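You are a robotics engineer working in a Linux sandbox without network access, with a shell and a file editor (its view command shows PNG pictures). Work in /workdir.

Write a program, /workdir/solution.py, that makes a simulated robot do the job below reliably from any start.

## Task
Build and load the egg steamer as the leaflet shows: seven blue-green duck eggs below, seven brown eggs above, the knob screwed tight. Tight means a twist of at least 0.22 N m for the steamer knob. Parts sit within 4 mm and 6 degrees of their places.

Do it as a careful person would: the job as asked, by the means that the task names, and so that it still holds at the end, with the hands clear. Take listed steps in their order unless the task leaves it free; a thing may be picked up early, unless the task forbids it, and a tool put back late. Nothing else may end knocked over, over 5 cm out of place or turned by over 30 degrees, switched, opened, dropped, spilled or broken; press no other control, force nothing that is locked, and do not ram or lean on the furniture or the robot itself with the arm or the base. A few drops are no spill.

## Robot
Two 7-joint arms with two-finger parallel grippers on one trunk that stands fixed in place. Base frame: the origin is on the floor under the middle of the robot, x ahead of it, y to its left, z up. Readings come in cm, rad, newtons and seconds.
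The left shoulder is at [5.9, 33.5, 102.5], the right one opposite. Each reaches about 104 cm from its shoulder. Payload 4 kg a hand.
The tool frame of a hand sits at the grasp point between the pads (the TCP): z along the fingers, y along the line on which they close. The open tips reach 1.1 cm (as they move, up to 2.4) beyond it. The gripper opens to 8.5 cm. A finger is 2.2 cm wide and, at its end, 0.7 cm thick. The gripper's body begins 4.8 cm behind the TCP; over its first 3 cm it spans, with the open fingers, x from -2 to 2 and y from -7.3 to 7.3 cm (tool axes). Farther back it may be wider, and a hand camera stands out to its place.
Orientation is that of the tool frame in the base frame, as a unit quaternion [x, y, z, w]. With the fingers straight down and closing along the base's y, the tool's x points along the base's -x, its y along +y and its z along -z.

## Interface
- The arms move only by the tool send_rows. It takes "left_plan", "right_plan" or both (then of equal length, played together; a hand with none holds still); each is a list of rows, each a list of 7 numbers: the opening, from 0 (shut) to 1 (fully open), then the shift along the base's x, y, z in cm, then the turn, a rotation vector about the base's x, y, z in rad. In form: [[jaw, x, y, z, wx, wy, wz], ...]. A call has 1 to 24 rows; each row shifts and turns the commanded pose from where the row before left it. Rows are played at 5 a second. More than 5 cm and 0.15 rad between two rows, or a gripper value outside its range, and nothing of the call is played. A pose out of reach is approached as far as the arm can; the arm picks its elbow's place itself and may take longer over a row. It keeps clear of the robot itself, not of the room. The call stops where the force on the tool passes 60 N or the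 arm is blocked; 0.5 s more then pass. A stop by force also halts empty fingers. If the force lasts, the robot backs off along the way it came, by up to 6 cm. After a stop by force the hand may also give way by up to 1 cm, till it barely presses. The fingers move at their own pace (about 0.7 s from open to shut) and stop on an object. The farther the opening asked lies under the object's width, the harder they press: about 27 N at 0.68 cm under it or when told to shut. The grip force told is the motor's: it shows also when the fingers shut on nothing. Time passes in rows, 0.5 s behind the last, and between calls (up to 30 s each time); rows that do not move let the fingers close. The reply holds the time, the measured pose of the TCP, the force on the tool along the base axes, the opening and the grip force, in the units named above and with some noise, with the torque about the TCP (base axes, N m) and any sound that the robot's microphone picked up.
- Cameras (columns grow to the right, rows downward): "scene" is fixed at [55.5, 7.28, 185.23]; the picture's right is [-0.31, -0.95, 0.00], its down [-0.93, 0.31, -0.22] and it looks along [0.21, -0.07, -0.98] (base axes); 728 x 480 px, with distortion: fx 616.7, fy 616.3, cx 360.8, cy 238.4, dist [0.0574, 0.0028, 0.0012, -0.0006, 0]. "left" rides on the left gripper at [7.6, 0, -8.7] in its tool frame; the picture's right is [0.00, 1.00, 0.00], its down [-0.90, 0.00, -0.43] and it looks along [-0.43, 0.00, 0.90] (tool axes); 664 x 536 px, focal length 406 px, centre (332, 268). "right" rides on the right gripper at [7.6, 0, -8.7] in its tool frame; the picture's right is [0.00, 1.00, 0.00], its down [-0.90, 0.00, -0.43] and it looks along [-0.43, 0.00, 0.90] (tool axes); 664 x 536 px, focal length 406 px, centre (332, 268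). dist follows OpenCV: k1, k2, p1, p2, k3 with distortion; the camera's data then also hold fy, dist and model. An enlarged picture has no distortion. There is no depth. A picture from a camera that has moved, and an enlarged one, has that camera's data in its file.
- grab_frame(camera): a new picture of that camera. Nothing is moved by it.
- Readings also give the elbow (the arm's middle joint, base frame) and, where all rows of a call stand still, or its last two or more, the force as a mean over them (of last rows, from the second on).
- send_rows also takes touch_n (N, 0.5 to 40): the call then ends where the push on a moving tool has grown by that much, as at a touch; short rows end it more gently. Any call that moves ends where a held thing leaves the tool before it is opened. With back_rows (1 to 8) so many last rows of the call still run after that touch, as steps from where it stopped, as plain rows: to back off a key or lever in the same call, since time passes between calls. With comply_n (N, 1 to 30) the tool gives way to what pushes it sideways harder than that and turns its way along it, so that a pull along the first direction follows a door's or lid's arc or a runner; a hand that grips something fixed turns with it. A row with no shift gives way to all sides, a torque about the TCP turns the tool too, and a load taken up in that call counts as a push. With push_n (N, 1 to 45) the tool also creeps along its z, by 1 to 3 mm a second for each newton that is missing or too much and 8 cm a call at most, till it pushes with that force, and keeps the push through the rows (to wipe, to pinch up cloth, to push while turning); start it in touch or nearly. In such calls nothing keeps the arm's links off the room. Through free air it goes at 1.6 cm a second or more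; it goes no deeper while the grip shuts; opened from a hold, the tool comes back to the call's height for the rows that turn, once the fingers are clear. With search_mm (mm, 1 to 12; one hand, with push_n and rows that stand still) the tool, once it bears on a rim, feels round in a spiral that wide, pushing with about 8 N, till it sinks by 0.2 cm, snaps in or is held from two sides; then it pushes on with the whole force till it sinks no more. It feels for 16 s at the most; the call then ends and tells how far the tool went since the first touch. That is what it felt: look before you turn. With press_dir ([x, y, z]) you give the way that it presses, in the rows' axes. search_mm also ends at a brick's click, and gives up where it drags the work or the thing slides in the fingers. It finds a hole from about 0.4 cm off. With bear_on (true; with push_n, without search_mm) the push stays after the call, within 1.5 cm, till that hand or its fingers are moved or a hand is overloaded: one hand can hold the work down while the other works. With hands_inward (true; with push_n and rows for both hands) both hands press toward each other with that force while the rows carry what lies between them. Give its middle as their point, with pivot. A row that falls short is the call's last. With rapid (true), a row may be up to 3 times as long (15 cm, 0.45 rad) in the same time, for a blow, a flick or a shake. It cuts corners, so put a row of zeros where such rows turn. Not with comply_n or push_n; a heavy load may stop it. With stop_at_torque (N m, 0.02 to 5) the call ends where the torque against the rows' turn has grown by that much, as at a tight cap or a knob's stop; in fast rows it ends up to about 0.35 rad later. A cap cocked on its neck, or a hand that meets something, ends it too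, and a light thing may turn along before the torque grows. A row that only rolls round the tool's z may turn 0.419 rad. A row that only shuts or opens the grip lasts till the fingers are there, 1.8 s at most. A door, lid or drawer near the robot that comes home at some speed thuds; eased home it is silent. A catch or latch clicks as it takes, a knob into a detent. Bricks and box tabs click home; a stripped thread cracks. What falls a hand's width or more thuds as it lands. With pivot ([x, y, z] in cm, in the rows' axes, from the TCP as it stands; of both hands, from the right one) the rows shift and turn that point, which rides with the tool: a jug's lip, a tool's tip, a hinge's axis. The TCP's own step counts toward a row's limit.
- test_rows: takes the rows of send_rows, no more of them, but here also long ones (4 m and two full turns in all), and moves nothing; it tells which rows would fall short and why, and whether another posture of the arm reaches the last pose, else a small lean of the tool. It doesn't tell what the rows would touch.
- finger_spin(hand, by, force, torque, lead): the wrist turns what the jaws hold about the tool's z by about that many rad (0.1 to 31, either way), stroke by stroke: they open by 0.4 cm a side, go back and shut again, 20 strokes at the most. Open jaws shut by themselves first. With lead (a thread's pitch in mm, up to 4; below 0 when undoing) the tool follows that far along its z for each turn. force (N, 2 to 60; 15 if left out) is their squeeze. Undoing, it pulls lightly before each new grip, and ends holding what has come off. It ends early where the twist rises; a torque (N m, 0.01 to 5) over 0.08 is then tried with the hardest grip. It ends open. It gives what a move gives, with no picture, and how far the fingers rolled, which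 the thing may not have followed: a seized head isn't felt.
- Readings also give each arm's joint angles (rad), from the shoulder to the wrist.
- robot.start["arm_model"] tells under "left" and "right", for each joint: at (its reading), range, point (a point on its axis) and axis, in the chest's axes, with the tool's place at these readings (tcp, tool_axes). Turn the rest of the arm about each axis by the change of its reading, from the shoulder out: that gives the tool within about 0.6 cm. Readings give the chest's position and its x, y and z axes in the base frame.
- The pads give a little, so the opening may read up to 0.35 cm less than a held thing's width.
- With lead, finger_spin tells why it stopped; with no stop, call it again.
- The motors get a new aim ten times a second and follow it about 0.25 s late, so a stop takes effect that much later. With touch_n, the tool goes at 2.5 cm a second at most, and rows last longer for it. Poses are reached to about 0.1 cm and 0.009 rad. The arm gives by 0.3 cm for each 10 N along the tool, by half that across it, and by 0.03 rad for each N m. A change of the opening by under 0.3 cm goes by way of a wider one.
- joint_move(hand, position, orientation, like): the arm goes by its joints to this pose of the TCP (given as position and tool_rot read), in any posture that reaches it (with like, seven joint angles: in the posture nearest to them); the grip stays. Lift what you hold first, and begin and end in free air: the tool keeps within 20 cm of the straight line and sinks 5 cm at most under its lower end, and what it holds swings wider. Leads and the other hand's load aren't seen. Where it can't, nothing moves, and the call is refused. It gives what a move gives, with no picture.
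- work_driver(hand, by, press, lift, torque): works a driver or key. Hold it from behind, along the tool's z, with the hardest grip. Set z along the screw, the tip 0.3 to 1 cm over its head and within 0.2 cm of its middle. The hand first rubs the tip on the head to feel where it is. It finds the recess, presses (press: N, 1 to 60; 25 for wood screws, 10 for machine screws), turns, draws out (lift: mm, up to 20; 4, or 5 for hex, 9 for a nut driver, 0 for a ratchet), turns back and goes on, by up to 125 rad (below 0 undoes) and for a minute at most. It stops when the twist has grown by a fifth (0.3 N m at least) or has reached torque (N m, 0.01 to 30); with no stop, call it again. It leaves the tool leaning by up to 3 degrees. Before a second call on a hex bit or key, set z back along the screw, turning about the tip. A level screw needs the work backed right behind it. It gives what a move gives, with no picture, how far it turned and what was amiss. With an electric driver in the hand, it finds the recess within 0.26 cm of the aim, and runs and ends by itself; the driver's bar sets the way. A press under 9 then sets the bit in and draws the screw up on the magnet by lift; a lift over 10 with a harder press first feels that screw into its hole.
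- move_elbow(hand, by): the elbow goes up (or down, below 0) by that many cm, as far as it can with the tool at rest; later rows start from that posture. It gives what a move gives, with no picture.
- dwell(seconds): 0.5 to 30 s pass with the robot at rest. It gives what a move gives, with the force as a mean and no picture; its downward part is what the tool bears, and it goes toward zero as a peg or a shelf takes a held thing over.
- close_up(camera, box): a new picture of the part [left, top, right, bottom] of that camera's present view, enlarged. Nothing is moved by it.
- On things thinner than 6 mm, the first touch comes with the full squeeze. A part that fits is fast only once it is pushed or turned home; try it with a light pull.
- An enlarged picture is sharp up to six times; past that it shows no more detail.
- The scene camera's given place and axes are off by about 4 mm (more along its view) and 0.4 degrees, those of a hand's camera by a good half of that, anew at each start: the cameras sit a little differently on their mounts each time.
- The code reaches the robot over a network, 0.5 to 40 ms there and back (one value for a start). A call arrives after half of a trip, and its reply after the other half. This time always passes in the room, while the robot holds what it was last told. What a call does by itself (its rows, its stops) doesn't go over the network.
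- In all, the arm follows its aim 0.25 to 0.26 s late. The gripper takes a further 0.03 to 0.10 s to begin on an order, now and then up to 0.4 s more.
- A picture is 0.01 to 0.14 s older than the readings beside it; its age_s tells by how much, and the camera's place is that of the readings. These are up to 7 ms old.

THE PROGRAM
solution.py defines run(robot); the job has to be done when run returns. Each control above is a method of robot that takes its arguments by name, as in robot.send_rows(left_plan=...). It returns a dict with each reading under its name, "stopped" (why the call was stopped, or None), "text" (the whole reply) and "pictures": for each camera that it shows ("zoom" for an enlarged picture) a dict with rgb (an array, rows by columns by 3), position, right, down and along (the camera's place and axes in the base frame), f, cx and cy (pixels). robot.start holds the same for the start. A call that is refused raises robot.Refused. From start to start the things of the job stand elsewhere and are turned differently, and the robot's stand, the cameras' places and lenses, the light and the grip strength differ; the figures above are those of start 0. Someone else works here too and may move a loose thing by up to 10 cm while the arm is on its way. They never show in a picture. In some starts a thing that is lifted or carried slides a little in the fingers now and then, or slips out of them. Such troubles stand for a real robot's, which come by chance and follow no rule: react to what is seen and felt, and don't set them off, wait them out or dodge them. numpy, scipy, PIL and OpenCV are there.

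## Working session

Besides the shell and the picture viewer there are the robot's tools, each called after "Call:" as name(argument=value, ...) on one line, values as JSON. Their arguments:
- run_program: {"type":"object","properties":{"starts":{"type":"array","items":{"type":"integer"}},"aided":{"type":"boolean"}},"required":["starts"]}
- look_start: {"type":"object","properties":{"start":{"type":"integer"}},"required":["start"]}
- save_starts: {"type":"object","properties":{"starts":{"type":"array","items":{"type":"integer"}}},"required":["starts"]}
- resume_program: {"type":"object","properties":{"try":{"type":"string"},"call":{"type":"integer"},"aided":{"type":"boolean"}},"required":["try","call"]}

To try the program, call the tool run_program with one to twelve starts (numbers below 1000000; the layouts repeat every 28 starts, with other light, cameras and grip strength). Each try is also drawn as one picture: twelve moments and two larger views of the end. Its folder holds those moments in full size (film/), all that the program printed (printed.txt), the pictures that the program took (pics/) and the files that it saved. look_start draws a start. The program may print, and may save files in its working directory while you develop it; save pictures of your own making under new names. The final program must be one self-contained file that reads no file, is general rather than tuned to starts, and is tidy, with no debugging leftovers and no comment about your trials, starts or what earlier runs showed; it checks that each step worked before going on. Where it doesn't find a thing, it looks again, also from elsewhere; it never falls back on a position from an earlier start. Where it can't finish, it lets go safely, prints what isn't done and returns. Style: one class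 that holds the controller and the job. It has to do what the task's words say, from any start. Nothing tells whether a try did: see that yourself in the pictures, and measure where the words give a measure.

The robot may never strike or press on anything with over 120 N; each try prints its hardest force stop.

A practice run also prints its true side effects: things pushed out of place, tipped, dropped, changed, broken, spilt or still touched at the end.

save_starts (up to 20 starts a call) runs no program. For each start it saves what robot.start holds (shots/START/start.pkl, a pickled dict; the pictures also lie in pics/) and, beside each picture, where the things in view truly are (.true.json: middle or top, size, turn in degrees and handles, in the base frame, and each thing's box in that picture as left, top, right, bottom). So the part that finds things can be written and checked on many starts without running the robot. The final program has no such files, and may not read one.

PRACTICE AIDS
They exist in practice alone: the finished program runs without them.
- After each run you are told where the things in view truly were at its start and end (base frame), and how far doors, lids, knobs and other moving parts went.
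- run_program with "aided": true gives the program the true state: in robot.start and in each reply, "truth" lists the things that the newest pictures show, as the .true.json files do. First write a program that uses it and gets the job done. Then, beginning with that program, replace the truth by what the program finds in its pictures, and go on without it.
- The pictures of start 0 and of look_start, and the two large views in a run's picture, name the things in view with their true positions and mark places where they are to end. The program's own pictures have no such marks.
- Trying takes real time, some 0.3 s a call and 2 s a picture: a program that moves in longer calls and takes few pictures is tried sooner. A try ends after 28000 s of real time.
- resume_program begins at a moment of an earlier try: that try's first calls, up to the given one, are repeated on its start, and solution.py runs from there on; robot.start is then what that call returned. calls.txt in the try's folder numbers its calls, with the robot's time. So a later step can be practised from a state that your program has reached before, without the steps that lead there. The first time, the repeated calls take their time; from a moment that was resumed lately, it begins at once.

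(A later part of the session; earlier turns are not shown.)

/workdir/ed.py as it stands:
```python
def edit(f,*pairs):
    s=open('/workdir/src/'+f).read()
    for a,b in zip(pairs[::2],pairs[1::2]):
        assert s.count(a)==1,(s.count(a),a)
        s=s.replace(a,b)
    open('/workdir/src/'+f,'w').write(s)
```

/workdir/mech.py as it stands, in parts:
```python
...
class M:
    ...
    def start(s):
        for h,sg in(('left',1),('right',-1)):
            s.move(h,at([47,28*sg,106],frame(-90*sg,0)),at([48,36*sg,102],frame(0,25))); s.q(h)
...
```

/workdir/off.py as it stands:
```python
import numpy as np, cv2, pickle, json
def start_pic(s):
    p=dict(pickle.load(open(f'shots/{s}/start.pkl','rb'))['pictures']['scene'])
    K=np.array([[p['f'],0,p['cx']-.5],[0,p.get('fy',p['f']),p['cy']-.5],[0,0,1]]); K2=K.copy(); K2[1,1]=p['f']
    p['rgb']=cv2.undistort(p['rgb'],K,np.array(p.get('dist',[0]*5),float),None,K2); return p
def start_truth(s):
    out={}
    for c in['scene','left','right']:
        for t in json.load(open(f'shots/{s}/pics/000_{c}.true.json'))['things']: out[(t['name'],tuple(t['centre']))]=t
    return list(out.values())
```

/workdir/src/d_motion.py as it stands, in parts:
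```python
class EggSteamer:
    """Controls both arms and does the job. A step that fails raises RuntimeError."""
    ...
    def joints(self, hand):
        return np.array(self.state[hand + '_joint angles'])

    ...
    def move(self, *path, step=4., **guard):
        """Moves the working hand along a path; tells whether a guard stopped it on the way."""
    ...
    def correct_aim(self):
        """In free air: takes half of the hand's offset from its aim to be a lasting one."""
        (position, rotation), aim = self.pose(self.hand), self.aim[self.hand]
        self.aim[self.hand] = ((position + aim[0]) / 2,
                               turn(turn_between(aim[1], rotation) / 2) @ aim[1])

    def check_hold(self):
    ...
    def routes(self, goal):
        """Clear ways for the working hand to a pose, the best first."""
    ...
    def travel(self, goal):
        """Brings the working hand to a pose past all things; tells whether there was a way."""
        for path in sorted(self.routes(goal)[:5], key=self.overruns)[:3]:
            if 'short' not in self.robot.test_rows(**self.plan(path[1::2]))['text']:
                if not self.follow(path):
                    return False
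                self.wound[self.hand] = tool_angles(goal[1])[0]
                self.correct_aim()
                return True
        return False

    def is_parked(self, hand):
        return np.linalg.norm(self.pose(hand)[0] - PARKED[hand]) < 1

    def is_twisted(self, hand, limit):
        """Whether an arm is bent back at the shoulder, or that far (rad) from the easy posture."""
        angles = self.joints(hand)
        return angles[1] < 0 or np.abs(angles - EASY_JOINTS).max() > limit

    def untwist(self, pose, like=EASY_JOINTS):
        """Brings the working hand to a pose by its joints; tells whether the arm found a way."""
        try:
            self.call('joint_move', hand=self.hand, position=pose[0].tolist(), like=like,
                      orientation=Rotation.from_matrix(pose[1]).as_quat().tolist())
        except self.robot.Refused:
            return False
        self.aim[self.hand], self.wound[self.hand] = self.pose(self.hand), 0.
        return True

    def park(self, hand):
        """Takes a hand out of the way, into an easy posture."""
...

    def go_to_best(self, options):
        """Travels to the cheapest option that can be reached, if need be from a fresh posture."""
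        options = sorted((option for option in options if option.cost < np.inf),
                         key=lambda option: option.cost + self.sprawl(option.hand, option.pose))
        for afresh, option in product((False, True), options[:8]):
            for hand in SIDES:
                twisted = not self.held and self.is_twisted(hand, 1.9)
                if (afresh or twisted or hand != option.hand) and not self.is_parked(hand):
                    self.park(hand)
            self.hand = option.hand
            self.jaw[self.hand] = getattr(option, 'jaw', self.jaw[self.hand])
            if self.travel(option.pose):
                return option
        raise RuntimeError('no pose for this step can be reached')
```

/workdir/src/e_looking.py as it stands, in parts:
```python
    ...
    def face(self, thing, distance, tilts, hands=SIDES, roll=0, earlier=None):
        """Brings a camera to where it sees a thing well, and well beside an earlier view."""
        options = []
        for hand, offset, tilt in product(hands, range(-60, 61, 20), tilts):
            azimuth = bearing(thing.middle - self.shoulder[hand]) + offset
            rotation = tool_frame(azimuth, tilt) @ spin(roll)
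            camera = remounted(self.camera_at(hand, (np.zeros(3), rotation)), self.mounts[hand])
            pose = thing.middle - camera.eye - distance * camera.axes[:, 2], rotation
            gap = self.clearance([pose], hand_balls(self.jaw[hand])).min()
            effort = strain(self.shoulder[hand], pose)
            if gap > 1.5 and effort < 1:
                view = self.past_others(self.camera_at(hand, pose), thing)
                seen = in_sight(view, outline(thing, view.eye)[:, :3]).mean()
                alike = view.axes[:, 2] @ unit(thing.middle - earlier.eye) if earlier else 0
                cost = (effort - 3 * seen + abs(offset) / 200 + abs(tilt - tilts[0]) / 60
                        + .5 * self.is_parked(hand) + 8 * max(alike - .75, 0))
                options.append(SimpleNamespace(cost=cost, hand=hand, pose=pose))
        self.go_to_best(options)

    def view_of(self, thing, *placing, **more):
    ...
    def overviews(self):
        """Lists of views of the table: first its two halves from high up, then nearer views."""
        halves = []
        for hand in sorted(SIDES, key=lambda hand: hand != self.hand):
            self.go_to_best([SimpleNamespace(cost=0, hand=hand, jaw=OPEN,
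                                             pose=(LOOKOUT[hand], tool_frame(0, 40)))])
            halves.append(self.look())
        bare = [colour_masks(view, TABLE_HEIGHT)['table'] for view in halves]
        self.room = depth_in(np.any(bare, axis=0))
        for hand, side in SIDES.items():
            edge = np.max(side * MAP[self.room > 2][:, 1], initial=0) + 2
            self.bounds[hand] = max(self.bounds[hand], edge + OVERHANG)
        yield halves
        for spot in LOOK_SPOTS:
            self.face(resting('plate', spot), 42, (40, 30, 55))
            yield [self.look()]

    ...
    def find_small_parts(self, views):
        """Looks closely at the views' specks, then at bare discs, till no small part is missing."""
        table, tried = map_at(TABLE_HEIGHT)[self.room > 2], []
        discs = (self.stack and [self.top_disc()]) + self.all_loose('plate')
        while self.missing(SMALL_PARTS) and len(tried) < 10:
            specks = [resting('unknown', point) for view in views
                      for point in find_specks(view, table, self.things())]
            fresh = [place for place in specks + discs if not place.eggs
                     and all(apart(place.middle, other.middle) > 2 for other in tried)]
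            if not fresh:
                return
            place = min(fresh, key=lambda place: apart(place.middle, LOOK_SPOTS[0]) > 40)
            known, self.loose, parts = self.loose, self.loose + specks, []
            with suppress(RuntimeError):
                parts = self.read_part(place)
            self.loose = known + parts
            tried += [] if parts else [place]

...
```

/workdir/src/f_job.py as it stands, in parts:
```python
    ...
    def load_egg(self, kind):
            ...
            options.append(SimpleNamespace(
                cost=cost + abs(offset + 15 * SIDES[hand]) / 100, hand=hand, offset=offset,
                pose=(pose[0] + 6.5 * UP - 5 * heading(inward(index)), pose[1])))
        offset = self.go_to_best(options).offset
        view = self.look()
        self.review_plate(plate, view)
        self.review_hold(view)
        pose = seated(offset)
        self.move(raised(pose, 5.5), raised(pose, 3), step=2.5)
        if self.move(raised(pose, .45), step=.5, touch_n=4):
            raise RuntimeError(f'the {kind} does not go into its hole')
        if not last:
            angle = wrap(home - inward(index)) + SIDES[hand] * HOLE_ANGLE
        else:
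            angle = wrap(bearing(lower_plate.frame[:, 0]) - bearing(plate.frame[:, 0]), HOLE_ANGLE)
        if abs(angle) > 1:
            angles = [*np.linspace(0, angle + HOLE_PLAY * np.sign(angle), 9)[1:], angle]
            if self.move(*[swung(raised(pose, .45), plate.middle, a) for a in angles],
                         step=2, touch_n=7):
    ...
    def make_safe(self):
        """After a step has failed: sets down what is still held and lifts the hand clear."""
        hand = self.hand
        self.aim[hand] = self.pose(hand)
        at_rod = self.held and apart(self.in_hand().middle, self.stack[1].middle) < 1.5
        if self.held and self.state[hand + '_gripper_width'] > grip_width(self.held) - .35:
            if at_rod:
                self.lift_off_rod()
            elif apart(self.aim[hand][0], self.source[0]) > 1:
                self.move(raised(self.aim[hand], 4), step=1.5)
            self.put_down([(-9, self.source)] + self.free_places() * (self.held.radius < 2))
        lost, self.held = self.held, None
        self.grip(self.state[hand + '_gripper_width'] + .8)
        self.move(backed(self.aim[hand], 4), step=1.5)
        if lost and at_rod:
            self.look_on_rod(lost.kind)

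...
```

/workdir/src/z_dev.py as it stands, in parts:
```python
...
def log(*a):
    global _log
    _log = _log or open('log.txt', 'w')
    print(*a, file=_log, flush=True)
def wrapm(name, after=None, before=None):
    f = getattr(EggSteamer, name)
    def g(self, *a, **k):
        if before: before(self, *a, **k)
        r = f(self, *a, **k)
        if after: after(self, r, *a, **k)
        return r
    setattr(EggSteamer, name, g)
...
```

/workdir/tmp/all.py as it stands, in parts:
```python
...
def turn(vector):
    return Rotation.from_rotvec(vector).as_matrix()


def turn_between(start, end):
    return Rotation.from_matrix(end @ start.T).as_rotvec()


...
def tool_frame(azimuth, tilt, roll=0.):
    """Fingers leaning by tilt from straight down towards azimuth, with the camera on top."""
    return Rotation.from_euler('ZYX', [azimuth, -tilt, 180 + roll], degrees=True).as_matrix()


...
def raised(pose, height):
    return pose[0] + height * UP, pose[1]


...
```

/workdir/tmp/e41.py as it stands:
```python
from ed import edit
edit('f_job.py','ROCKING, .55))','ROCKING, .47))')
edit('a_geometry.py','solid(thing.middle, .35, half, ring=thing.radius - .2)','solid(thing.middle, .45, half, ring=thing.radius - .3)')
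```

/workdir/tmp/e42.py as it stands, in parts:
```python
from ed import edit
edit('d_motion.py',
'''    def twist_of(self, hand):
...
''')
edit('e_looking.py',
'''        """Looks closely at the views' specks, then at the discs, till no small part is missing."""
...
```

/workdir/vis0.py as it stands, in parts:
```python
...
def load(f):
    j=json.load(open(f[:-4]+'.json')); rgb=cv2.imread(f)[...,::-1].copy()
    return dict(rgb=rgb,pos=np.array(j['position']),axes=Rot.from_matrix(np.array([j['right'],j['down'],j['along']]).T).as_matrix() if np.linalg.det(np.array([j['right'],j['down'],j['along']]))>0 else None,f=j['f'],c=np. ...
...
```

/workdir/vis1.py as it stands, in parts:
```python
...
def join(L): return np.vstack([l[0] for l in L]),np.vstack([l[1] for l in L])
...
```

```bash
cd /workdir && cat > solution.py <<'EOF'
def run(robot):
    print({k: v for k, v in robot.start.items() if k.startswith('right')})
EOF
cat > tmp/t_lim.py <<'EOF'
import re, glob, sys, numpy as np, pickle
from lib import *
st = pickle.load(open(glob.glob('shots/*/start.pkl')[0], 'rb'))
rng = np.array(st['arm_model']['right']['range']); print(rng.T)
for f in sorted(sum([glob.glob(f'runs/{p}*/log.txt') for p in sys.argv[1:]], [])):
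    step = ''; worst = {}
    for l in open(f):
        if l.startswith('STEP'): step = ' '.join(l.split()[1:-3])
        m = re.search(r' q\[([^\]]*)\]', l)
        if m:
            q = np.array(m.group(1).split(), float)
            mar = rng[:, 1] - np.abs(q)
            if mar.min() < .45 and (step not in worst or mar.min() < worst[step][0]): worst[step] = (round(mar.min(), 2), mar.argmin() + 1, l.split()[2], q.tolist())
    print(f.split('/')[1], 'noway', open(f).read().count('NO WAY'))
    for k, v in worst.items(): print('     ', k, *v)
EOF
./py tmp/t_lim.py 039 043 037 038
```

```text
[[-3.05 -2.2  -3.05  0.03 -3.05 -2.04 -3.05]
 [ 3.05  2.2   3.05  2.53  3.05  2.04  3.05]]
037_start224 noway 1
       -0.05 5 r [1.4, 1.3, 1.1, 2.2, -3.1, 0.8, 1.9]
      short spacer 0 -0.05 5 l [0.2, 1.0, -0.4, 2.2, 3.1, 1.1, -2.8]
      plate 1 -0.05 5 r [1.4, 1.3, 1.1, 2.2, -3.1, 0.7, 1.8]
037_start225 noway 1
       0.13 4 r [0.5, 0.1, -0.2, 2.4, 1.0, 0.4, -1.6]
      short spacer 0 0.05 7 l [0.8, 1.0, -0.6, 2.2, 1.8, 1.6, -3.0]
      plate 1 0.05 5 r [0.5, 0.2, 0.9, 2.0, 3.0, -1.0, -2.6]
037_start226 noway 6
       -0.05 7 l [0.3, 1.2, -0.9, 2.2, 1.8, 1.9, -3.1]
      short spacer 0 -0.05 5 r [2.6, -1.4, 2.0, 2.1, 3.1, 0.6, -1.7]
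      plate 1 0.05 5 r [2.6, -1.4, 2.0, 2.1, 3.0, 0.6, -1.7]
037_start227 noway 2
       -0.05 5 l [0.1, 1.0, -0.4, 2.2, 3.1, 1.1, -2.7]
      short spacer 0 0.05 7 r [0.9, 1.1, -0.6, 2.2, 1.8, 1.6, -3.0]
037_start231 noway 0
       0.13 4 l [2.3, -0.8, 1.9, 2.4, 0.1, -0.3, 0.8]
      short spacer 0 0.05 7 l [2.7, -0.7, 2.7, 2.3, -1.8, 0.6, 3.0]
      plate 1 0.05 7 r [0.9, 1.0, -0.5, 2.2, 1.7, 1.5, -3.0]
      duck egg 2 0.35 7 r [-1.3, 0.6, -1.6, 1.9, -2.5, -1.3, 2.7]
038_start228 noway 8
       -0.05 7 l [-0.7, 0.8, -0.3, 2.3, -1.5, 0.9, 3.1]
      short spacer 0 -0.05 7 l [0.8, 1.0, -0.7, 2.2, 1.7, 1.7, -3.1]
      plate 1 0.33 4 l [0.2, 0.4, -0.2, 2.2, -0.2, -0.3, 0.3]
      duck egg 4 0.33 4 l [1.0, 0.8, 1.0, 2.2, -1.0, 0.2, 0.0]
      duck egg 5 0.33 4 l [-0.9, 0.7, -0.7, 2.2, -0.3, -0.1, 1.0]
      duck egg 8 0.43 4 l [-0.6, 0.6, -0.4, 2.1, 0.0, -0.1, 0.4]
      long spacer 9 -0.05 7 l [-1.2, 1.2, -0.8, 2.2, -1.4, 0.4, 3.1]
      hen egg 13 0.43 4 r [-0.4, 0.7, -0.6, 2.1, 0.4, -0.0, 0.3]
      hen egg 14 0.43 4 r [0.8, 0.6, 0.5, 2.1, 0.4, -0.1, -0.8]
      hen egg 17 0.23 4 r [1.1, 1.1, 0.8, 2.3, 0.2, -1.3, -0.8]
      sleeve 18 0.33 4 r [1.6, 0.9, 0.8, 2.2, -0.3, -0.4, -0.7]
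      knob 19 0.05 5 r [0.5, 0.2, 1.0, 2.0, 3.0, -1.1, -2.6]
038_start229 noway 1
       -0.05 7 l [-0.3, 0.9, 0.3, 2.2, -1.7, 1.4, 3.1]
      duck egg 4 0.33 4 l [0.7, 0.6, 0.6, 2.2, -0.4, -0.1, -0.3]
      duck egg 5 0.33 4 l [-0.8, 0.7, -0.6, 2.2, 0.3, -0.1, 0.4]
      duck egg 8 0.43 4 l [0.3, 0.6, 0.4, 2.1, 0.3, -0.1, -0.6]
      long spacer 9 -0.05 7 l [-0.3, 0.9, 0.2, 2.2, -1.6, 1.3, 3.1]
      hen egg 13 0.43 4 r [-0.5, 0.7, -0.6, 2.1, 0.6, -0.0, 0.1]
      hen egg 14 0.43 4 r [0.9, 0.7, 0.6, 2.1, 0.6, -0.0, -1.3]
      hen egg 17 0.33 4 r [1.2, 1.4, 1.0, 2.2, -0.0, -1.4, -1.0]
      knob 19 0.05 5 l [0.5, 1.0, -0.2, 1.6, 3.0, 0.6, -2.9]
038_start230 noway 0
       0.05 7 l [1.0, 0.9, -0.2, 2.1, 1.7, 1.3, -3.0]
      short spacer 0 0.33 4 r [-0.1, 0.9, -0.5, 2.2, 0.1, -0.7, 0.5]
      duck egg 4 0.43 4 l [0.9, 0.7, 0.7, 2.1, 0.3, 0.1, -1.3]
      duck egg 5 0.33 4 l [-0.2, 0.6, -0.0, 2.2, 0.8, -0.3, -0.5]
      long spacer 9 0.15 7 l [1.0, 0.9, -0.2, 2.1, 1.7, 1.3, -2.9]
      plate 10 0.15 7 l [1.0, 0.9, -0.2, 2.1, 1.7, 1.3, -2.9]
      hen egg 11 -0.05 7 r [1.2, 1.4, 1.7, 1.1, 1.6, -1.1, -3.1]
      hen egg 14 0.43 4 r [0.6, 0.6, 0.4, 2.1, 0.4, -0.1, -0.8]
      hen egg 17 0.33 4 r [0.8, 0.9, 0.4, 2.2, 0.1, -1.1, -0.3]
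      sleeve 18 0.05 7 l [1.0, 0.9, -0.2, 2.1, 1.7, 1.3, -3.0]
038_start233 noway 0
       -0.05 7 l [0.9, 0.9, -0.1, 2.2, 2.4, 1.2, -3.1]
      duck egg 5 0.43 4 l [0.6, 0.6, 0.4, 2.1, 0.3, -0.1, -0.6]
      long spacer 9 -0.05 7 l [-0.5, 0.9, -0.1, 2.2, -1.6, 1.0, 3.1]
      hen egg 14 0.43 4 r [-0.4, 0.6, -0.3, 2.1, 0.2, -0.1, 0.1]
      hen egg 17 0.33 4 r [0.9, 1.1, 0.9, 2.2, 0.2, -1.2, -0.8]
038_start235 noway 0
       0.05 7 l [-1.2, 0.3, -1.2, 2.0, -2.8, -1.0, 3.0]
      plate 1 0.43 4 l [0.0, 0.5, -0.5, 2.1, -0.7, -0.4, 0.8]
      duck egg 5 0.33 4 l [-0.4, 0.6, -0.3, 2.2, 0.2, -0.2, 0.2]
      long spacer 9 0.05 7 r [0.9, 1.0, -0.6, 2.1, 1.8, 1.6, -3.0]
      plate 10 0.05 7 l [-0.2, 0.8, -0.1, 2.2, -1.6, 1.0, 3.0]
      hen egg 13 0.33 4 r [1.1, 0.7, 0.9, 2.2, -0.3, 0.1, -0.7]
      hen egg 14 0.33 4 r [-0.7, 0.6, -0.6, 2.2, 0.4, -0.1, 0.3]
      hen egg 17 -0.05 5 r [0.3, 0.1, 0.6, 1.9, 3.1, -1.1, -2.7]
      sleeve 18 0.43 4 l [-0.6, 1.2, -1.0, 2.1, -0.2, -0.1, 1.6]
      knob 19 0.43 4 l [1.2, 0.8, 0.4, 2.1, -0.7, -0.4, -0.1]
038_start236 noway 4
       -0.05 7 l [-0.9, 1.0, -0.7, 2.2, -1.4, 0.5, 3.1]
      short spacer 0 0.05 7 r [0.9, 1.0, -0.5, 2.1, 1.8, 1.6, -3.0]
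      plate 1 0.33 4 l [1.0, 0.4, 0.8, 2.2, 0.7, -0.5, -0.8]
      duck egg 2 0.05 7 l [1.3, 1.1, 1.3, 1.6, 2.0, -0.7, -3.0]
      duck egg 3 0.35 5 l [0.8, 0.4, 1.5, 2.0, 2.7, -1.2, -2.3]
      duck egg 4 0.43 4 l [-1.0, 0.8, -0.9, 2.1, 0.8, 0.2, 0.2]
      duck egg 5 0.33 4 l [0.9, 0.6, 0.7, 2.2, 0.3, -0.1, -1.0]
      duck egg 8 0.43 4 l [-0.2, 0.6, -0.2, 2.1, 0.6, -0.2, -0.3]
      long spacer 9 -0.05 7 l [-0.5, 1.1, 0.8, 2.2, -1.7, 1.8, 3.1]
039_start252 noway 0
       0.05 7 l [-1.3, 0.3, -1.3, 2.0, -2.8, -1.0, 3.0]
      duck egg 6 0.43 4 l [-0.1, 0.6, 0.4, 2.1, -1.6, 0.6, 2.2]
      hen egg 15 0.43 4 r [-0.8, 0.7, -0.6, 2.1, -0.6, -0.0, 1.3]
      hen egg 17 0.43 4 r [0.7, 0.9, 0.3, 2.1, 0.1, -1.0, -0.3]
      sleeve 18 0.43 4 r [1.3, 0.9, 0.7, 2.1, 0.2, -0.6, -0.8]
039_start253 noway 1
       0.05 7 l [0.8, 1.0, -0.6, 2.1, 1.8, 1.6, -3.0]
      plate 1 0.43 4 l [0.2, 0.4, -0.3, 2.1, -0.3, -0.3, 0.4]
      duck egg 3 0.43 4 l [-1.0, 0.8, -0.8, 2.1, -0.0, 0.1, 1.0]
      duck egg 4 0.43 4 l [-0.9, 0.8, -0.8, 2.1, 0.2, 0.1, 0.8]
      duck egg 5 0.33 4 l [0.8, 0.6, 0.6, 2.2, -0.2, -0.1, -0.4]
      long spacer 9 0.43 4 r [-0.3, 1.1, -1.0, 2.1, -0.4, -0.4, 1.4]
      plate 10 0.13 4 r [0.3, 0.1, -0.4, 2.4, 1.1, 0.4, -1.6]
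      hen egg 14 0.43 4 r [1.4, 1.1, 1.4, 2.1, -1.2, 0.7, -0.1]
      hen egg 16 0.43 4 r [0.4, 0.7, 0.9, 2.1, -1.7, 0.9, 2.2]
      hen egg 17 0.23 4 r [0.3, 1.1, -0.2, 2.3, 0.0, -1.6, 0.2]
039_start254 noway 1
       -0.05 7 l [0.3, 1.1, -0.8, 2.2, 1.8, 1.8, -3.1]
      duck egg 6 0.43 4 l [-0.5, 0.6, -0.3, 2.1, 0.5, -0.1, -0.1]
      sleeve 18 0.35 5 l [0.8, 0.4, 1.4, 2.0, 2.7, -1.2, -2.3]
039_start255 noway 0
       0.05 7 r [1.6, -0.3, 1.6, 1.9, -2.8, -1.2, 3.0]
      plate 1 -0.05 5 r [0.6, 0.9, 0.2, 2.2, -3.1, 1.1, 2.9]
      duck egg 3 0.43 4 l [-0.9, 0.7, -0.7, 2.1, -0.3, 0.1, 1.3]
      duck egg 4 0.33 4 l [-0.7, 0.7, -0.7, 2.2, -0.0, -0.1, 0.7]
      duck egg 5 0.33 4 l [0.8, 0.6, 0.6, 2.2, -0.2, -0.1, -0.5]
      duck egg 8 0.43 4 l [0.4, 0.6, 0.4, 2.1, 0.4, -0.1, -0.7]
      hen egg 14 0.33 4 r [1.0, 0.7, 0.8, 2.2, 0.4, 0.1, -1.3]
      hen egg 16 0.43 4 r [-0.6, 0.7, -0.6, 2.1, 0.8, -0.0, -0.1]
      hen egg 17 0.33 4 r [1.3, 1.7, 1.3, 2.2, -0.1, -1.4, -1.4]
      knob 19 0.43 4 l [1.6, 0.9, 0.9, 2.1, 0.3, -0.3, -1.2]
039_start256 noway 2
       0.05 7 l [-1.2, 0.3, -1.2, 1.9, -2.8, -1.1, 3.0]
      plate 1 0.33 4 l [0.1, 0.4, -0.3, 2.2, -0.3, -0.3, 0.4]
      duck egg 3 0.33 4 l [1.0, 0.8, 1.0, 2.2, -1.0, 0.2, 0.0]
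      duck egg 5 0.33 4 l [0.4, 0.6, 0.4, 2.2, -1.0, -0.2, 0.4]
      duck egg 6 0.33 4 l [-1.0, 0.7, -0.7, 2.2, -0.3, -0.1, 1.0]
      hen egg 12 0.43 4 r [-0.6, 0.7, -0.7, 2.1, -0.6, -0.1, 1.3]
      hen egg 13 0.33 4 r [-0.2, 0.6, -0.4, 2.2, -0.2, -0.2, 0.6]
      hen egg 14 0.43 4 r [0.7, 0.6, 0.3, 2.1, -0.0, -0.1, -0.3]
      hen egg 17 0.23 4 r [1.1, 1.3, 0.8, 2.3, -0.1, -1.5, -0.8]
      sleeve 18 0.33 4 r [1.6, 1.0, 0.8, 2.2, -0.2, -0.4, -0.8]
      knob 19 0.05 7 r [1.2, 1.2, 1.5, 1.1, 1.8, -0.8, -3.0]
039_start259 noway 0
       -0.05 7 l [-1.2, 0.3, -1.2, 1.9, -2.8, -1.1, 3.1]
      plate 1 0.43 4 l [0.2, 0.5, -0.4, 2.1, -0.4, -0.3, 0.5]
      duck egg 3 -0.05 7 l [-1.2, 0.3, -1.2, 1.9, -2.8, -1.1, 3.1]
      duck egg 5 0.33 4 l [1.1, 0.7, 0.8, 2.2, -0.0, 0.1, -0.9]
      duck egg 8 0.33 4 l [0.9, 0.7, 0.8, 2.2, 0.2, 0.1, -1.1]
      long spacer 9 0.35 5 r [0.8, 0.4, 1.5, 2.0, 2.7, -1.2, -2.2]
      plate 10 0.33 4 r [0.3, 0.4, -0.1, 2.2, -0.2, -0.3, 0.2]
      hen egg 14 0.43 4 r [0.9, 1.0, 1.2, 2.1, -1.6, 0.5, 0.8]
      hen egg 15 0.43 4 r [0.4, 0.9, 1.2, 2.1, -1.8, 1.0, 1.8]
      hen egg 17 0.15 7 r [1.3, 1.1, 0.3, 1.8, 1.6, 1.0, -2.9]
039_start261 noway 0
       0.05 7 l [0.7, 1.0, -0.6, 2.2, 1.8, 1.6, -3.0]
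      duck egg 5 0.43 4 l [0.6, 0.6, 0.4, 2.1, 0.3, -0.1, -0.6]
      plate 10 0.05 7 l [0.7, 1.0, -0.5, 2.1, 1.8, 1.5, -3.0]
      hen egg 15 0.43 4 r [-0.6, 0.7, -0.5, 2.1, -0.8, -0.2, 1.2]
      hen egg 17 0.33 4 r [0.4, 0.9, 0.1, 2.2, 0.0, -1.2, -0.1]
039_start262 noway 0
       0.05 7 l [1.1, 0.9, -0.1, 2.1, 2.4, 1.1, -3.0]
      duck egg 5 0.33 4 l [1.2, 0.8, 1.2, 2.2, -1.4, 0.3, 0.4]
      duck egg 7 0.43 4 l [0.2, 0.6, 0.6, 2.1, -1.7, 0.7, 2.2]
      duck egg 8 0.33 4 l [1.1, 0.9, 1.3, 2.2, -1.5, 0.4, 0.4]
      hen egg 13 0.43 4 r [-0.8, 0.7, -0.6, 2.1, -0.0, -0.0, 0.7]
      hen egg 14 0.43 4 r [0.7, 0.6, 0.6, 2.1, -0.0, -0.0, -0.6]
      hen egg 17 0.35 7 r [1.1, 0.9, 1.2, 1.5, 2.0, -0.8, -2.7]
043_start14 noway 1
       -0.05 7 l [1.4, -0.2, 1.4, 1.9, -2.9, -1.1, 3.1]
      short spacer 0 0.34 6 l [0.6, 1.1, -0.8, 2.1, -1.3, -1.7, 0.2]
      duck egg 5 0.43 4 l [0.6, 0.6, 0.4, 2.1, 0.4, -0.1, -0.8]
      hen egg 12 0.43 4 l [0.6, 0.9, 0.0, 2.1, 0.0, -1.0, -0.0]
043_start18 noway 1
       0.05 7 l [-1.3, 0.4, -1.3, 1.9, -2.7, -1.1, 3.0]
      duck egg 3 0.43 4 l [1.0, 0.7, 0.8, 2.1, 0.0, 0.1, -1.0]
      duck egg 6 0.33 4 l [-0.7, 0.6, -0.6, 2.2, 0.7, -0.1, -0.0]
      duck egg 8 0.43 4 l [0.3, 0.6, 0.4, 2.1, 0.5, -0.1, -0.8]
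      long spacer 9 0.43 4 r [0.9, 0.8, 0.3, 2.1, -0.2, -0.6, -0.2]
      hen egg 12 0.33 4 r [-0.8, 0.6, -0.6, 2.2, 0.2, -0.1, 0.5]
      hen egg 14 0.43 4 r [1.0, 0.7, 0.8, 2.1, 0.2, 0.1, -1.2]
      hen egg 17 0.43 4 r [0.7, 0.7, 0.6, 2.1, 0.1, -0.0, -0.8]
```

Call:
resume_program(try="042_start18", call=325, aided=true)

```text
start 18: the program ran to its end; ended at 568 s after 0 calls; force stops 0; side effects: er hen0 is still touched; picture: runs/045_start18/film.png
truly, at the start (base frame, cm): steamer foot middle [82.0, 4.3, 83.1], turned -105.0 degrees; short spacer middle [54.7, 9.2, 75.1], turned -81.0 degrees; duck egg middle [59.4, 41.2, 77.8], turned 7.0 degrees; duck egg middle [59.2, 35.0, 77.8], turned -10.0 degrees; duck egg middle [59.1, 28.8, 77.8], turned 8.0 degrees; duck egg middle [58.9, 22.6, 77.8], turned 22.0 degrees; duck egg middle [64.9, 38.0, 77.9], turned 5.0 degrees; duck egg middle [64.7, 31.8, 77.8], turned 179.0 degrees; duck egg middle [64.6, 25.6, 77.9], turned -8.0 degrees; egg plate middle [81.5, 30.6, 75.0], turned -104.0 degrees; long spacer middle [64.1, 1.2, 76.7], turned 53.0 degrees; hen egg middle [60.4, -15.6, 77.4], turned 78.0 degrees; hen egg middle [59.1, -21.6, 77.5], turned -54.0 degrees; hen egg middle [57.9, -27.7, 77.5], turned 31.0 degrees; hen egg middle [56.6, -33.8, 77.4], turned -158.0 degrees; hen egg middle [65.2, -19.7, 77.5], turned 8.0 degrees
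truly, at the end (base frame, cm): steamer foot middle [82.0, 4.3, 83.1], turned -105.0 degrees; short spacer middle [82.1, 4.3, 75.9], turned -15.0 degrees; duck egg middle [85.6, -1.5, 78.7], turned -45.0 degrees; duck egg middle [79.7, -2.1, 78.7], turned -29.0 degrees; duck egg middle [86.8, 9.1, 78.8], turned 139.0 degrees; duck egg middle [81.2, 11.0, 78.8], turned -141.0 degrees; duck egg middle [76.2, 7.9, 78.8], turned 33.0 degrees; duck egg middle [75.6, 2.0, 78.7], turned -157.0 degrees; duck egg middle [88.7, 3.5, 78.7], turned -35.0 degrees; egg plate middle [82.0, 4.3, 78.0], turned 135.0 degrees; long spacer middle [82.0, 4.3, 81.7], turned 38.0 degrees; hen egg middle [60.4, -15.7, 80.4], turned -158.0 degrees; hen egg middle [59.1, -21.6, 77.5], turned 10.0 degrees; hen egg middle [57.9, -27.7, 77.5], turned 45.0 degrees; hen egg middle [56.6, -33.8, 77.4], turned -133.0 degrees; hen egg middle [65.2, -19.7, 77.5], turned 44.0 degrees
{'right_position': [60.04, -15.2, 82.08], 'right_tool_rot': [0.851, -0.43, 0.27, 0.134], 'right_wrist_force': [0.1, 1.2, -0.6], 'right_wrist_torque': [-0.01, 0.03, -0.02], 'right_gripper_width': 4.32, 'right_grip_force': 15.7, 'right_joint angles': [0.677, 0.862, 0.072, 1.506, -2.41, -0.915, 1.075], 'right_elbow': [31.3, -13.31, 129.84], "right joints allow a turn about the tool's z of": [4.538, -2.269]}
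```

```bash
cd /workdir && cat > tmp/t_arr.py <<'EOF'
import re, glob, sys, numpy as np
E = np.array([0, .25, 0, 1.75, 0, 1, 0])
rows = []
for f in sorted(sum([glob.glob(f'runs/{p}*/log.txt') for p in sys.argv[1:]], [])):
    step = ''; q = None; cur = None
    for l in open(f):
        if l.startswith('STEP'): step = ' '.join(l.split()[1:-3]); cur = None
        if l.startswith('TROUBLE'): cur = None
        m = re.search(r' q\[([^\]]*)\]', l)
        if m:
            q = np.array(m.group(1).split(), float); h = l.split()[2]
            if cur is not None:
                if 'joint' in l.split()[1]: cur['parked'] = True
                if 'place' in cur and h == cur['h'] and not cur.get('done'):
                    cur['max'] = max(cur.get('max', 0), np.abs(q[::2]).max())
        if l.startswith('    grasp'): cur = dict(run=f.split('/')[1], step=step, pick=q, h=h); rows.append(cur)
        if l.startswith('    hold') and cur is not None and 'place' not in cur: cur['place'] = q
        if 'grab_frame' in l and cur: cur['done'] = True
print(len(rows))
tw = lambda q: np.abs(q - E).max()
wr = lambda q: np.abs(q[::2]).max()
P = np.array([wr(r['pick']) for r in rows]); print('pick', np.histogram(P, [0, 1, 1.5, 1.9, 2.2, 2.5, 2.8, 3.2])[0])
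P = np.array([abs(r['pick'][4]) for r in rows]); print('pick q5', np.histogram(P, [0, 1, 1.5, 1.9, 2.2, 2.5, 2.8, 3.2])[0])
P = np.array([wr(r['place']) for r in rows if 'place' in r]); print('place', np.histogram(P, [0, 1, 1.5, 1.9, 2.2, 2.5, 2.8, 3.2])[0])
print('parked with load', sum('parked' in r for r in rows))
for r in rows:
    if wr(r['pick']) > 2.25 or abs(r['pick'][4]) > 1.85 or ('place' in r and (wr(r['place']) > 1.9 or r.get('max', 0) > 2.3)) or 'parked' in r:
        print(r['run'], r['step'], r['h'], r['pick'].tolist(), '->', r.get('place', np.zeros(0)).tolist(), r.get('max'), 'PARKED' * ('parked' in r))
EOF
./py tmp/t_arr.py 02[5-9] 03 043
```

```text
873
pick [361 337 138  27   7   3   0]
pick q5 [801  43  14  12   3   0   0]
place [592 185  25  13   2   3   0]
parked with load 63
027_start60 duck egg 2 l [0.2, 0.7, -0.4, 1.8, -2.0, -1.0, 0.8] -> [0.0, 0.8, 0.1, 1.4, -0.9, 0.9, 1.8] 1.8 
027_start60 long spacer 9 l [0.4, 0.6, -0.3, 2.4, 2.1, 0.7, 0.4] -> [0.2, 0.5, -0.1, 1.9, -0.3, -0.1, 0.4] 0.4 
027_start64 knob 19 l [1.7, 1.2, 0.7, 1.6, -1.6, -0.5, 0.4] -> [0.4, 0.9, -0.7, 1.0, -2.2, -1.0, 2.2] 3.1 
027_start68 short spacer 0 l [1.6, 1.1, 0.9, 2.1, -0.0, -0.4, -1.0] -> [0.8, 0.5, 0.6, 2.0, 0.9, -0.3, -1.0] 1.1 PARKED
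027_start68 duck egg 2 l [-0.3, 0.7, 0.5, 1.8, 2.0, -1.0, -0.8] -> [0.2, 0.8, 0.4, 1.5, 2.1, -1.0, -1.2] 2.0 
027_start68 duck egg 4 l [-0.7, 0.6, -0.5, 2.1, 2.0, -0.3, -1.0] -> [0.1, 0.7, -0.1, 1.8, 2.3, -0.4, -1.7] 2.9 
029_start141 long spacer 9 r [-0.3, 1.1, -1.0, 2.1, -0.2, -0.3, 1.2] -> [0.3, 0.6, -0.3, 1.7, -1.1, -0.1, 1.2] 1.2 PARKED
030_start143 plate 10 r [-0.1, 0.9, 0.2, 1.8, -2.1, 0.7, 2.6] -> [0.6, 0.5, 0.2, 1.9, -2.6, 0.2, 2.5] 2.6 
030_start151 sleeve 18 l [-0.6, 1.1, -1.0, 2.1, -0.0, -0.1, 1.3] -> [0.1, 0.6, -0.4, 1.8, -1.0, -0.2, 1.2] 1.3 PARKED
031_start168 long spacer 9 r [-0.4, 1.1, -1.0, 2.0, -0.4, -0.6, 1.2] -> [0.2, 0.8, -0.5, 1.4, -1.8, -0.3, 2.1] 2.3 PARKED
031_start169 long spacer 9 r [-0.3, 1.1, -1.0, 2.1, -0.2, -0.4, 1.3] -> [0.2, 0.6, -0.4, 1.7, -1.2, -0.2, 1.3] 1.9 PARKED
031_start170 short spacer 0 r [1.4, 1.1, 0.4, 1.3, 1.1, 0.5, -2.0] -> [1.0, 1.0, 1.2, 1.5, 1.3, -0.7, -1.9] 2.1 PARKED
031_start170 sleeve 18 l [1.4, 1.0, 0.8, 2.0, 0.3, -0.5, -1.0] -> [0.4, 0.6, 0.1, 1.6, 1.2, -0.1, -1.2] 1.2 PARKED
031_start174 knob 19 l [1.4, 1.0, 1.0, 2.2, 0.5, -0.4, -1.5] -> [0.9, 0.8, 0.4, 1.3, 0.5, 0.6, -1.2] 1.2 PARKED
032_start175 plate 1 l [0.0, 0.9, -0.1, 1.8, -0.1, -0.5, 0.1] -> [0.4, 0.5, -0.1, 2.0, -0.2, -0.3, 0.2] 0.5 PARKED
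032_start175 duck egg 2 l [-0.9, 0.8, -0.7, 2.0, -0.3, 0.3, 1.5] -> [0.5, 0.7, 0.0, 1.7, -0.3, 0.2, 0.4] 2.5 PARKED
032_start175 duck egg 7 l [-0.7, 0.9, -0.9, 1.9, 0.6, 0.2, 0.4] -> [-0.2, 1.0, -0.9, 1.4, 0.6, 0.6, 0.4] 0.9 PARKED
032_start175 duck egg 8 l [0.7, 0.6, 0.4, 2.1, 0.1, -0.1, -0.5] -> [0.1, 0.8, -0.4, 1.6, 0.4, 0.3, -0.0] 0.4 PARKED
032_start175 long spacer 9 l [0.7, 0.8, -0.1, 1.7, 1.3, 0.7, 1.0] -> [0.5, 0.5, -0.0, 1.8, -0.2, -0.1, 0.2] 0.5 PARKED
032_start175 hen egg 12 r [1.1, 1.1, 1.2, 1.6, -0.5, 0.7, -0.9] -> [-0.1, 0.6, -0.4, 1.6, -0.3, 0.5, 1.0] 2.5 PARKED
032_start175 hen egg 15 r [0.7, 0.8, 0.5, 1.6, 0.3, 0.5, -1.4] -> [-0.3, 0.7, -0.8, 1.5, 0.3, 0.6, 0.4] 2.0 PARKED
032_start175 hen egg 17 r [0.4, 0.8, 0.8, 1.9, 1.4, -0.5, -1.6] -> [0.8, 0.6, 0.8, 1.7, 2.0, -0.7, -2.0] 2.0 PARKED
032_start175 sleeve 18 l [0.4, 1.0, -0.4, 1.7, 0.3, -0.3, 0.2] -> [0.5, 0.6, -0.0, 1.7, -0.0, -0.1, 0.0] 0.5 PARKED
032_start177 plate 1 l [-0.3, 1.0, -0.3, 1.5, -1.9, 0.4, 2.5] -> [] None 
032_start177 duck egg 7 l [-0.6, 0.9, -0.8, 1.7, 0.4, 0.3, 0.6] -> [-0.0, 1.1, -0.8, 1.1, 0.4, 0.7, 0.5] 3.1 PARKED
032_start178 short spacer 0 r [0.2, 0.9, -0.4, 2.0, 0.2, -0.5, 0.3] -> [0.3, 0.6, -0.0, 1.7, -0.2, -0.1, 0.2] 0.3 PARKED
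032_start178 plate 1 l [-0.0, 0.9, -0.1, 1.9, -0.1, -0.6, 0.1] -> [0.4, 0.5, -0.1, 1.9, -0.2, -0.2, 0.2] 0.5 PARKED
032_start178 duck egg 2 l [-1.0, 0.8, -0.7, 2.0, -0.3, 0.3, 1.5] -> [-0.0, 1.0, -0.5, 1.1, -0.1, 0.7, 1.1] 3.0 PARKED
032_start178 duck egg 3 l [1.3, 1.0, 1.1, 1.7, -0.3, 0.8, -1.3] -> [-0.1, 1.0, -0.7, 1.3, 0.2, 0.6, 0.7] 3.1 PARKED
032_start178 duck egg 5 l [1.0, 0.8, 0.6, 1.7, 0.3, 0.6, -1.6] -> [-0.1, 1.0, -0.8, 1.3, 0.6, 0.6, 0.3] 3.1 PARKED
032_start178 duck egg 6 l [0.9, 0.6, 0.7, 2.3, -0.1, -0.1, -0.6] -> [-0.1, 1.0, -0.7, 1.2, 0.4, 0.6, 0.5] 3.0 PARKED
032_start178 long spacer 9 r [-0.2, 1.0, -0.8, 2.0, 0.1, -0.3, 0.9] -> [0.3, 0.6, -0.1, 1.7, -0.5, -0.0, 0.6] 0.6 PARKED
032_start178 hen egg 14 r [0.8, 0.7, 0.7, 2.1, 0.7, -0.0, -1.4] -> [-0.4, 0.9, -1.1, 1.4, 0.8, 0.8, 0.2] 1.0 PARKED
032_start178 hen egg 16 r [-0.7, 0.8, -0.7, 1.8, -0.1, 0.3, 1.0] -> [-0.1, 0.7, -0.5, 1.4, -0.1, 0.7, 0.7] 1.3 PARKED
032_start178 hen egg 17 r [-0.5, 0.9, -0.9, 2.0, -1.3, -0.6, 1.6] -> [-0.4, 1.0, -1.3, 1.5, -1.9, -0.8, 2.5] 2.5 PARKED
032_start178 knob 19 l [1.5, 0.9, 0.6, 1.7, 0.8, 0.2, -1.8] -> [0.9, 0.9, 0.2, 1.1, 0.6, 0.7, -1.3] 1.2 PARKED
032_start181 short spacer 0 r [1.6, 1.0, 0.7, 1.9, -1.3, -0.2, 0.2] -> [0.4, 0.6, -0.0, 1.7, -0.1, -0.1, 0.1] 0.4 PARKED
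032_start181 plate 1 l [-0.7, 1.2, -0.9, 1.6, -0.3, 0.2, 1.5] -> [-0.2, 0.6, -0.8, 2.0, -0.9, -0.5, 1.1] 1.8 PARKED
032_start181 duck egg 2 l [0.3, 0.9, 1.2, 2.0, 1.6, -1.4, -0.7] -> [0.8, 1.0, 1.1, 1.6, 1.5, -1.1, -1.5] 3.0 PARKED
032_start181 duck egg 3 l [1.2, 1.0, 0.9, 1.6, -0.2, 0.8, -1.4] -> [-0.3, 1.0, -0.9, 1.4, 0.5, 0.5, 0.5] 1.9 PARKED
032_start181 duck egg 5 l [0.9, 0.6, 0.7, 2.3, 0.4, -0.1, -1.1] -> [-0.3, 1.0, -0.9, 1.4, 0.6, 0.6, 0.4] 0.9 PARKED
032_start181 duck egg 7 l [-0.7, 0.8, -0.7, 1.9, -0.2, 0.2, 1.1] -> [-0.1, 0.9, -0.5, 1.4, -0.1, 0.6, 0.9] 1.6 PARKED
032_start181 plate 10 r [0.1, 1.1, -0.0, 1.4, -0.1, -0.2, 0.1] -> [0.4, 0.5, -0.1, 2.0, -0.1, -0.2, 0.2] 0.4 PARKED
032_start181 hen egg 12 r [1.3, 1.0, 1.0, 1.8, -0.3, 0.6, -1.1] -> [-0.1, 0.8, -0.6, 1.4, -0.0, 0.6, 0.8] 1.6 PARKED
032_start181 hen egg 13 r [-0.7, 0.7, -0.7, 2.2, -0.4, -0.1, 1.1] -> [0.1, 0.7, -0.3, 1.5, -0.3, 0.5, 0.8] 2.6 PARKED
032_start181 hen egg 16 r [-0.6, 0.8, -0.6, 1.9, -0.3, 0.2, 1.2] -> [0.0, 0.7, -0.4, 1.3, -0.2, 0.7, 0.9] 1.5 PARKED
036_start197 short spacer 0 r [0.1, 1.2, -0.6, 1.1, -0.5, 0.4, 1.5] -> [0.1, 0.7, -0.5, 1.7, -1.0, -0.3, 1.2] 1.3 PARKED
036_start200 duck egg 2 l [0.5, 0.7, -0.0, 1.8, -2.2, -0.8, 0.9] -> [] None 
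036_start200 long spacer 9 l [0.6, 0.6, -0.1, 2.4, 2.2, 0.6, 0.3] -> [0.2, 0.5, -0.2, 1.9, -0.6, -0.1, 0.6] 0.7 
036_start200 knob 19 r [1.5, 1.0, 0.8, 1.8, 0.8, -0.4, -1.5] -> [0.6, 0.9, 0.7, 1.2, 1.7, -1.1, -1.5] 3.0 PARKED
036_start206 duck egg 6 l [1.1, 0.8, 1.1, 2.3, -2.0, 0.4, 1.2] -> [0.7, 0.9, 0.7, 1.3, -1.3, 1.0, 1.5] 1.4 
036_start206 sleeve 18 l [-0.1, 0.9, -0.5, 1.9, -0.4, -0.6, 0.7] -> [0.5, 0.6, 0.0, 1.6, -0.9, 0.0, 0.9] 0.9 PARKED
036_start206 knob 19 l [1.4, 1.0, 0.5, 1.5, 0.7, 0.5, -1.8] -> [0.9, 0.9, 0.3, 1.1, 0.6, 0.7, -1.3] 1.2 PARKED
036_start207 sleeve 18 l [-0.6, 1.1, -1.0, 2.1, -0.0, -0.1, 1.4] -> [0.2, 0.6, -0.4, 1.8, -1.0, -0.2, 1.1] 1.2 PARKED
036_start208 short spacer 0 l [1.7, 1.1, 1.0, 2.1, 0.1, -0.4, -1.2] -> [0.9, 0.6, 0.7, 2.0, 1.0, -0.4, -1.1] 1.3 PARKED
036_start208 duck egg 2 l [-0.2, 0.8, 0.5, 1.8, 2.0, -1.1, -0.8] -> [0.2, 0.8, 0.4, 1.5, 2.0, -1.0, -1.2] 3.0 
036_start208 hen egg 14 r [1.0, 0.8, 1.0, 2.2, -1.9, 0.3, 1.1] -> [0.8, 0.7, 0.7, 1.4, -1.1, 0.9, 1.4] 1.4 
036_start208 knob 19 l [-0.5, 1.0, -0.9, 2.0, -0.1, -0.0, 1.3] -> [0.7, 0.6, -0.1, 1.5, -2.1, -0.8, 1.4] 3.1 PARKED
036_start209 knob 19 l [0.9, 0.9, -0.2, 2.0, 1.8, 0.9, -2.7] -> [0.6, 0.8, -0.3, 1.3, 1.2, 0.9, -1.6] 1.5 PARKED
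038_start228 short spacer 0 l [-0.4, 1.4, -0.8, 0.9, -0.2, 0.7, 1.5] -> [-0.1, 0.6, -0.6, 1.9, -0.8, -0.4, 1.0] 1.1 PARKED
038_start228 long spacer 9 l [0.4, 0.6, -0.3, 2.4, 2.1, 0.7, 0.4] -> [0.2, 0.5, -0.2, 1.9, -0.4, -0.1, 0.4] 0.4 
038_start228 hen egg 17 r [0.4, 0.6, 0.1, 2.0, 0.7, -0.1, -0.7] -> [0.0, 0.8, -0.8, 1.4, 0.7, 0.6, -0.2] 1.1 PARKED
038_start230 hen egg 11 r [-0.4, 0.7, 0.0, 1.8, 2.1, -0.7, -1.1] -> [0.8, 0.7, 0.5, 1.4, 2.5, -0.5, -2.6] 3.1 
038_start233 short spacer 0 l [-0.1, 1.2, -0.6, 1.2, -0.5, 0.6, 1.7] -> [0.5, 0.8, 0.1, 1.4, -1.0, 0.1, 1.0] 1.0 PARKED
038_start236 duck egg 2 l [-0.1, 0.8, 0.8, 1.8, 1.9, -1.2, -0.7] -> [0.4, 0.9, 0.7, 1.5, 1.9, -1.1, -1.2] 3.0 
039_start252 duck egg 8 l [0.6, 0.8, 0.9, 2.0, -1.8, 0.6, 1.6] -> [0.7, 0.9, 0.8, 1.4, -1.3, 0.8, 1.1] 1.4 PARKED
039_start252 long spacer 9 r [-0.5, 1.1, -1.0, 2.0, -0.4, -0.6, 1.3] -> [0.1, 0.8, -0.7, 1.4, -1.6, -0.4, 2.0] 2.3 PARKED
039_start254 short spacer 0 r [1.4, 1.1, 0.5, 1.3, 1.0, 0.4, -1.9] -> [1.0, 0.9, 1.0, 1.5, 1.4, -0.6, -1.9] 2.1 PARKED
039_start254 sleeve 18 l [1.5, 1.1, 1.0, 2.0, 0.5, -0.6, -1.3] -> [0.8, 0.7, 0.8, 1.7, 1.4, -0.4, -1.7] 2.0 PARKED
039_start255 short spacer 0 l [1.7, 1.1, 0.8, 1.7, 0.4, 0.4, -1.8] -> [0.5, 0.7, 0.1, 1.6, 1.3, -0.1, -1.3] 1.3 PARKED
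039_start256 knob 19 r [1.4, 1.0, 0.7, 1.8, 0.7, -0.3, -1.3] -> [0.5, 0.9, 0.5, 1.2, 1.9, -1.0, -1.6] 3.0 PARKED
039_start259 duck egg 2 l [0.7, 0.8, -0.1, 1.6, -2.3, -1.0, 0.9] -> [0.2, 0.8, -0.5, 1.7, -1.9, -0.3, 2.1] 2.3 
039_start259 long spacer 9 r [1.6, 1.0, 1.0, 2.1, 0.4, -0.4, -1.4] -> [1.0, 0.6, 0.9, 1.9, 1.2, -0.5, -1.4] 1.7 PARKED
039_start259 knob 19 l [1.6, 0.9, 0.8, 1.9, 0.8, 0.1, -1.8] -> [1.0, 0.8, 0.3, 1.3, 0.7, 0.7, -1.4] 1.3 PARKED
039_start261 sleeve 18 r [1.4, 1.0, 0.8, 2.0, 0.3, -0.5, -0.9] -> [0.3, 0.7, -0.1, 1.6, 1.2, 0.0, -1.1] 1.2 PARKED
039_start262 duck egg 8 l [1.1, 0.9, 1.3, 2.2, -1.5, 0.4, 0.4] -> [0.9, 0.9, 0.9, 1.5, -1.4, 0.9, 1.2] 1.5 PARKED
039_start262 hen egg 17 r [0.3, 0.8, 0.9, 2.1, 1.3, -0.7, -1.3] -> [0.7, 0.7, 0.9, 1.6, 2.0, -0.8, -2.0] 2.7 PARKED
043_start14 hen egg 17 r [0.0, 0.7, 0.1, 1.8, -1.2, 0.0, 1.2] -> [0.6, 0.8, 0.5, 1.2, -0.8, 0.8, 0.8] 0.9 PARKED
043_start18 knob 19 l [1.3, 1.0, 1.0, 2.0, 0.8, -0.3, -1.7] -> [0.8, 0.8, 0.2, 1.2, 0.7, 0.7, -1.3] 1.3 PARKED
```

```bash
cd /workdir && cp -r src src_042 && cat > tmp/ed46.py <<'EOF'
from ed import edit
edit('d_motion.py',
'''        """In free air: takes half of the hand's offset from its aim to be a lasting one."""
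        (position, rotation), aim = self.pose(self.hand), self.aim[self.hand]
        self.aim[self.hand] = ((position + aim[0]) / 2,
                               turn(turn_between(aim[1], rotation) / 2) @ aim[1])
''',
'''        """In free air: takes the hand's offset from its aim, or half of a small one, to last."""
        (position, rotation), aim = self.pose(self.hand), self.aim[self.hand]
        share = 1 if np.linalg.norm(position - aim[0]) > .25 else .5
        self.aim[self.hand] = (aim[0] + share * (position - aim[0]),
                               turn(share * turn_between(aim[1], rotation)) @ aim[1])
''',
'''        for path in sorted(self.routes(goal)[:5], key=self.overruns)[:3]:
''',
'''        self.correct_aim()
        for path in sorted(self.routes(goal)[:5], key=self.overruns)[:3]:
''',
'''    def untwist(self, pose, like=EASY_JOINTS):
''',
'''    def is_wound_up(self):
        """Whether the working wrist is turned over, or so far that it has no room left to work."""
        roll, bend, twist = self.joints(self.hand)[4:]
        return abs(roll) > (1.45 if bend < -.35 else 2.8) or abs(twist) > 2.8

    def untwist(self, pose, like=EASY_JOINTS):
''',
'''    def go_to_best(self, options):
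''',
'''    def go_to(self, option, afresh):
        """Parks the other hand and travels to an option; tells whether there was a way."""
        for hand in SIDES:
            twisted = not self.held and self.is_twisted(hand, 1.9)
            if (afresh or twisted or hand != option.hand) and not self.is_parked(hand):
                self.park(hand)
        self.hand = option.hand
        self.jaw[self.hand] = getattr(option, 'jaw', self.jaw[self.hand])
        return self.travel(option.pose)

    def go_to_best(self, options, only_to_look=False):
''',
'''            for hand in SIDES:
                twisted = not self.held and self.is_twisted(hand, 1.9)
                if (afresh or twisted or hand != option.hand) and not self.is_parked(hand):
                    self.park(hand)
            self.hand = option.hand
            self.jaw[self.hand] = getattr(option, 'jaw', self.jaw[self.hand])
            if self.travel(option.pose):
                return option
''',
'''            if self.go_to(option, afresh):
                if afresh or only_to_look or not self.is_wound_up() or self.go_to(option, True):
                    return option
''')
edit('e_looking.py',
'''                options.append(SimpleNamespace(cost=cost, hand=hand, pose=pose))
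        self.go_to_best(options)
''',
'''                options.append(SimpleNamespace(cost=cost, hand=hand, pose=pose))
        self.go_to_best(options, only_to_look=True)
''',
'''            self.go_to_best([SimpleNamespace(cost=0, hand=hand, jaw=OPEN,
                                             pose=(LOOKOUT[hand], tool_frame(0, 40)))])
''',
'''            lookout = SimpleNamespace(cost=0, hand=hand, jaw=OPEN,
                                      pose=(LOOKOUT[hand], tool_frame(0, 40)))
            self.go_to_best([lookout], only_to_look=True)
''')
edit('f_job.py',
'''                self.move(raised(self.aim[hand], 4), step=1.5)
''',
'''                with suppress(RuntimeError):
                    self.move(raised(self.aim[hand], 4), step=1.5)
''',
'''        self.move(raised(pose, 5.5), raised(pose, 3), step=2.5)
''',
'''        self.move(raised(pose, 5.5), raised(pose, 3), step=2.5)
        self.correct_aim()
''')
EOF
./py tmp/ed46.py
cat >> src/z_dev.py <<'EOF'
def _moved(self, r, *path, **k):
    d = self.pose(self.hand)[0] - path[-1][0]
    if not r and np.linalg.norm(d) > .25 and 'comply_n' not in k:
        import traceback
        log('    OFF', round(float(np.linalg.norm(d)), 2), d, [f.name for f in traceback.extract_stack() if f.name != 'g'][-3:-1])
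wrapm('move', _moved)
wrapm('is_wound_up', lambda self, r: r and log('    WOUND', self.held and self.held.kind, self.joints(self.hand)))
EOF
cat > tmp/x_wound.py <<'EOF'

_seen = set()
def _always(self):
    """Stress test: the first carry of each kind takes the detour."""
    if self.held and (self.held.kind, self.hand) not in _seen:
        _seen.add((self.held.kind, self.hand)); log('    FORCED WOUND', self.held.kind)
        return True
    return _iw(self)
_iw = EggSteamer.is_wound_up
EggSteamer.is_wound_up = _always
EOF
awk 'length>100' src/[a-w]_*.py; ./mk tmp/x_wound.py
```

```text
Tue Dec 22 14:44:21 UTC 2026
```

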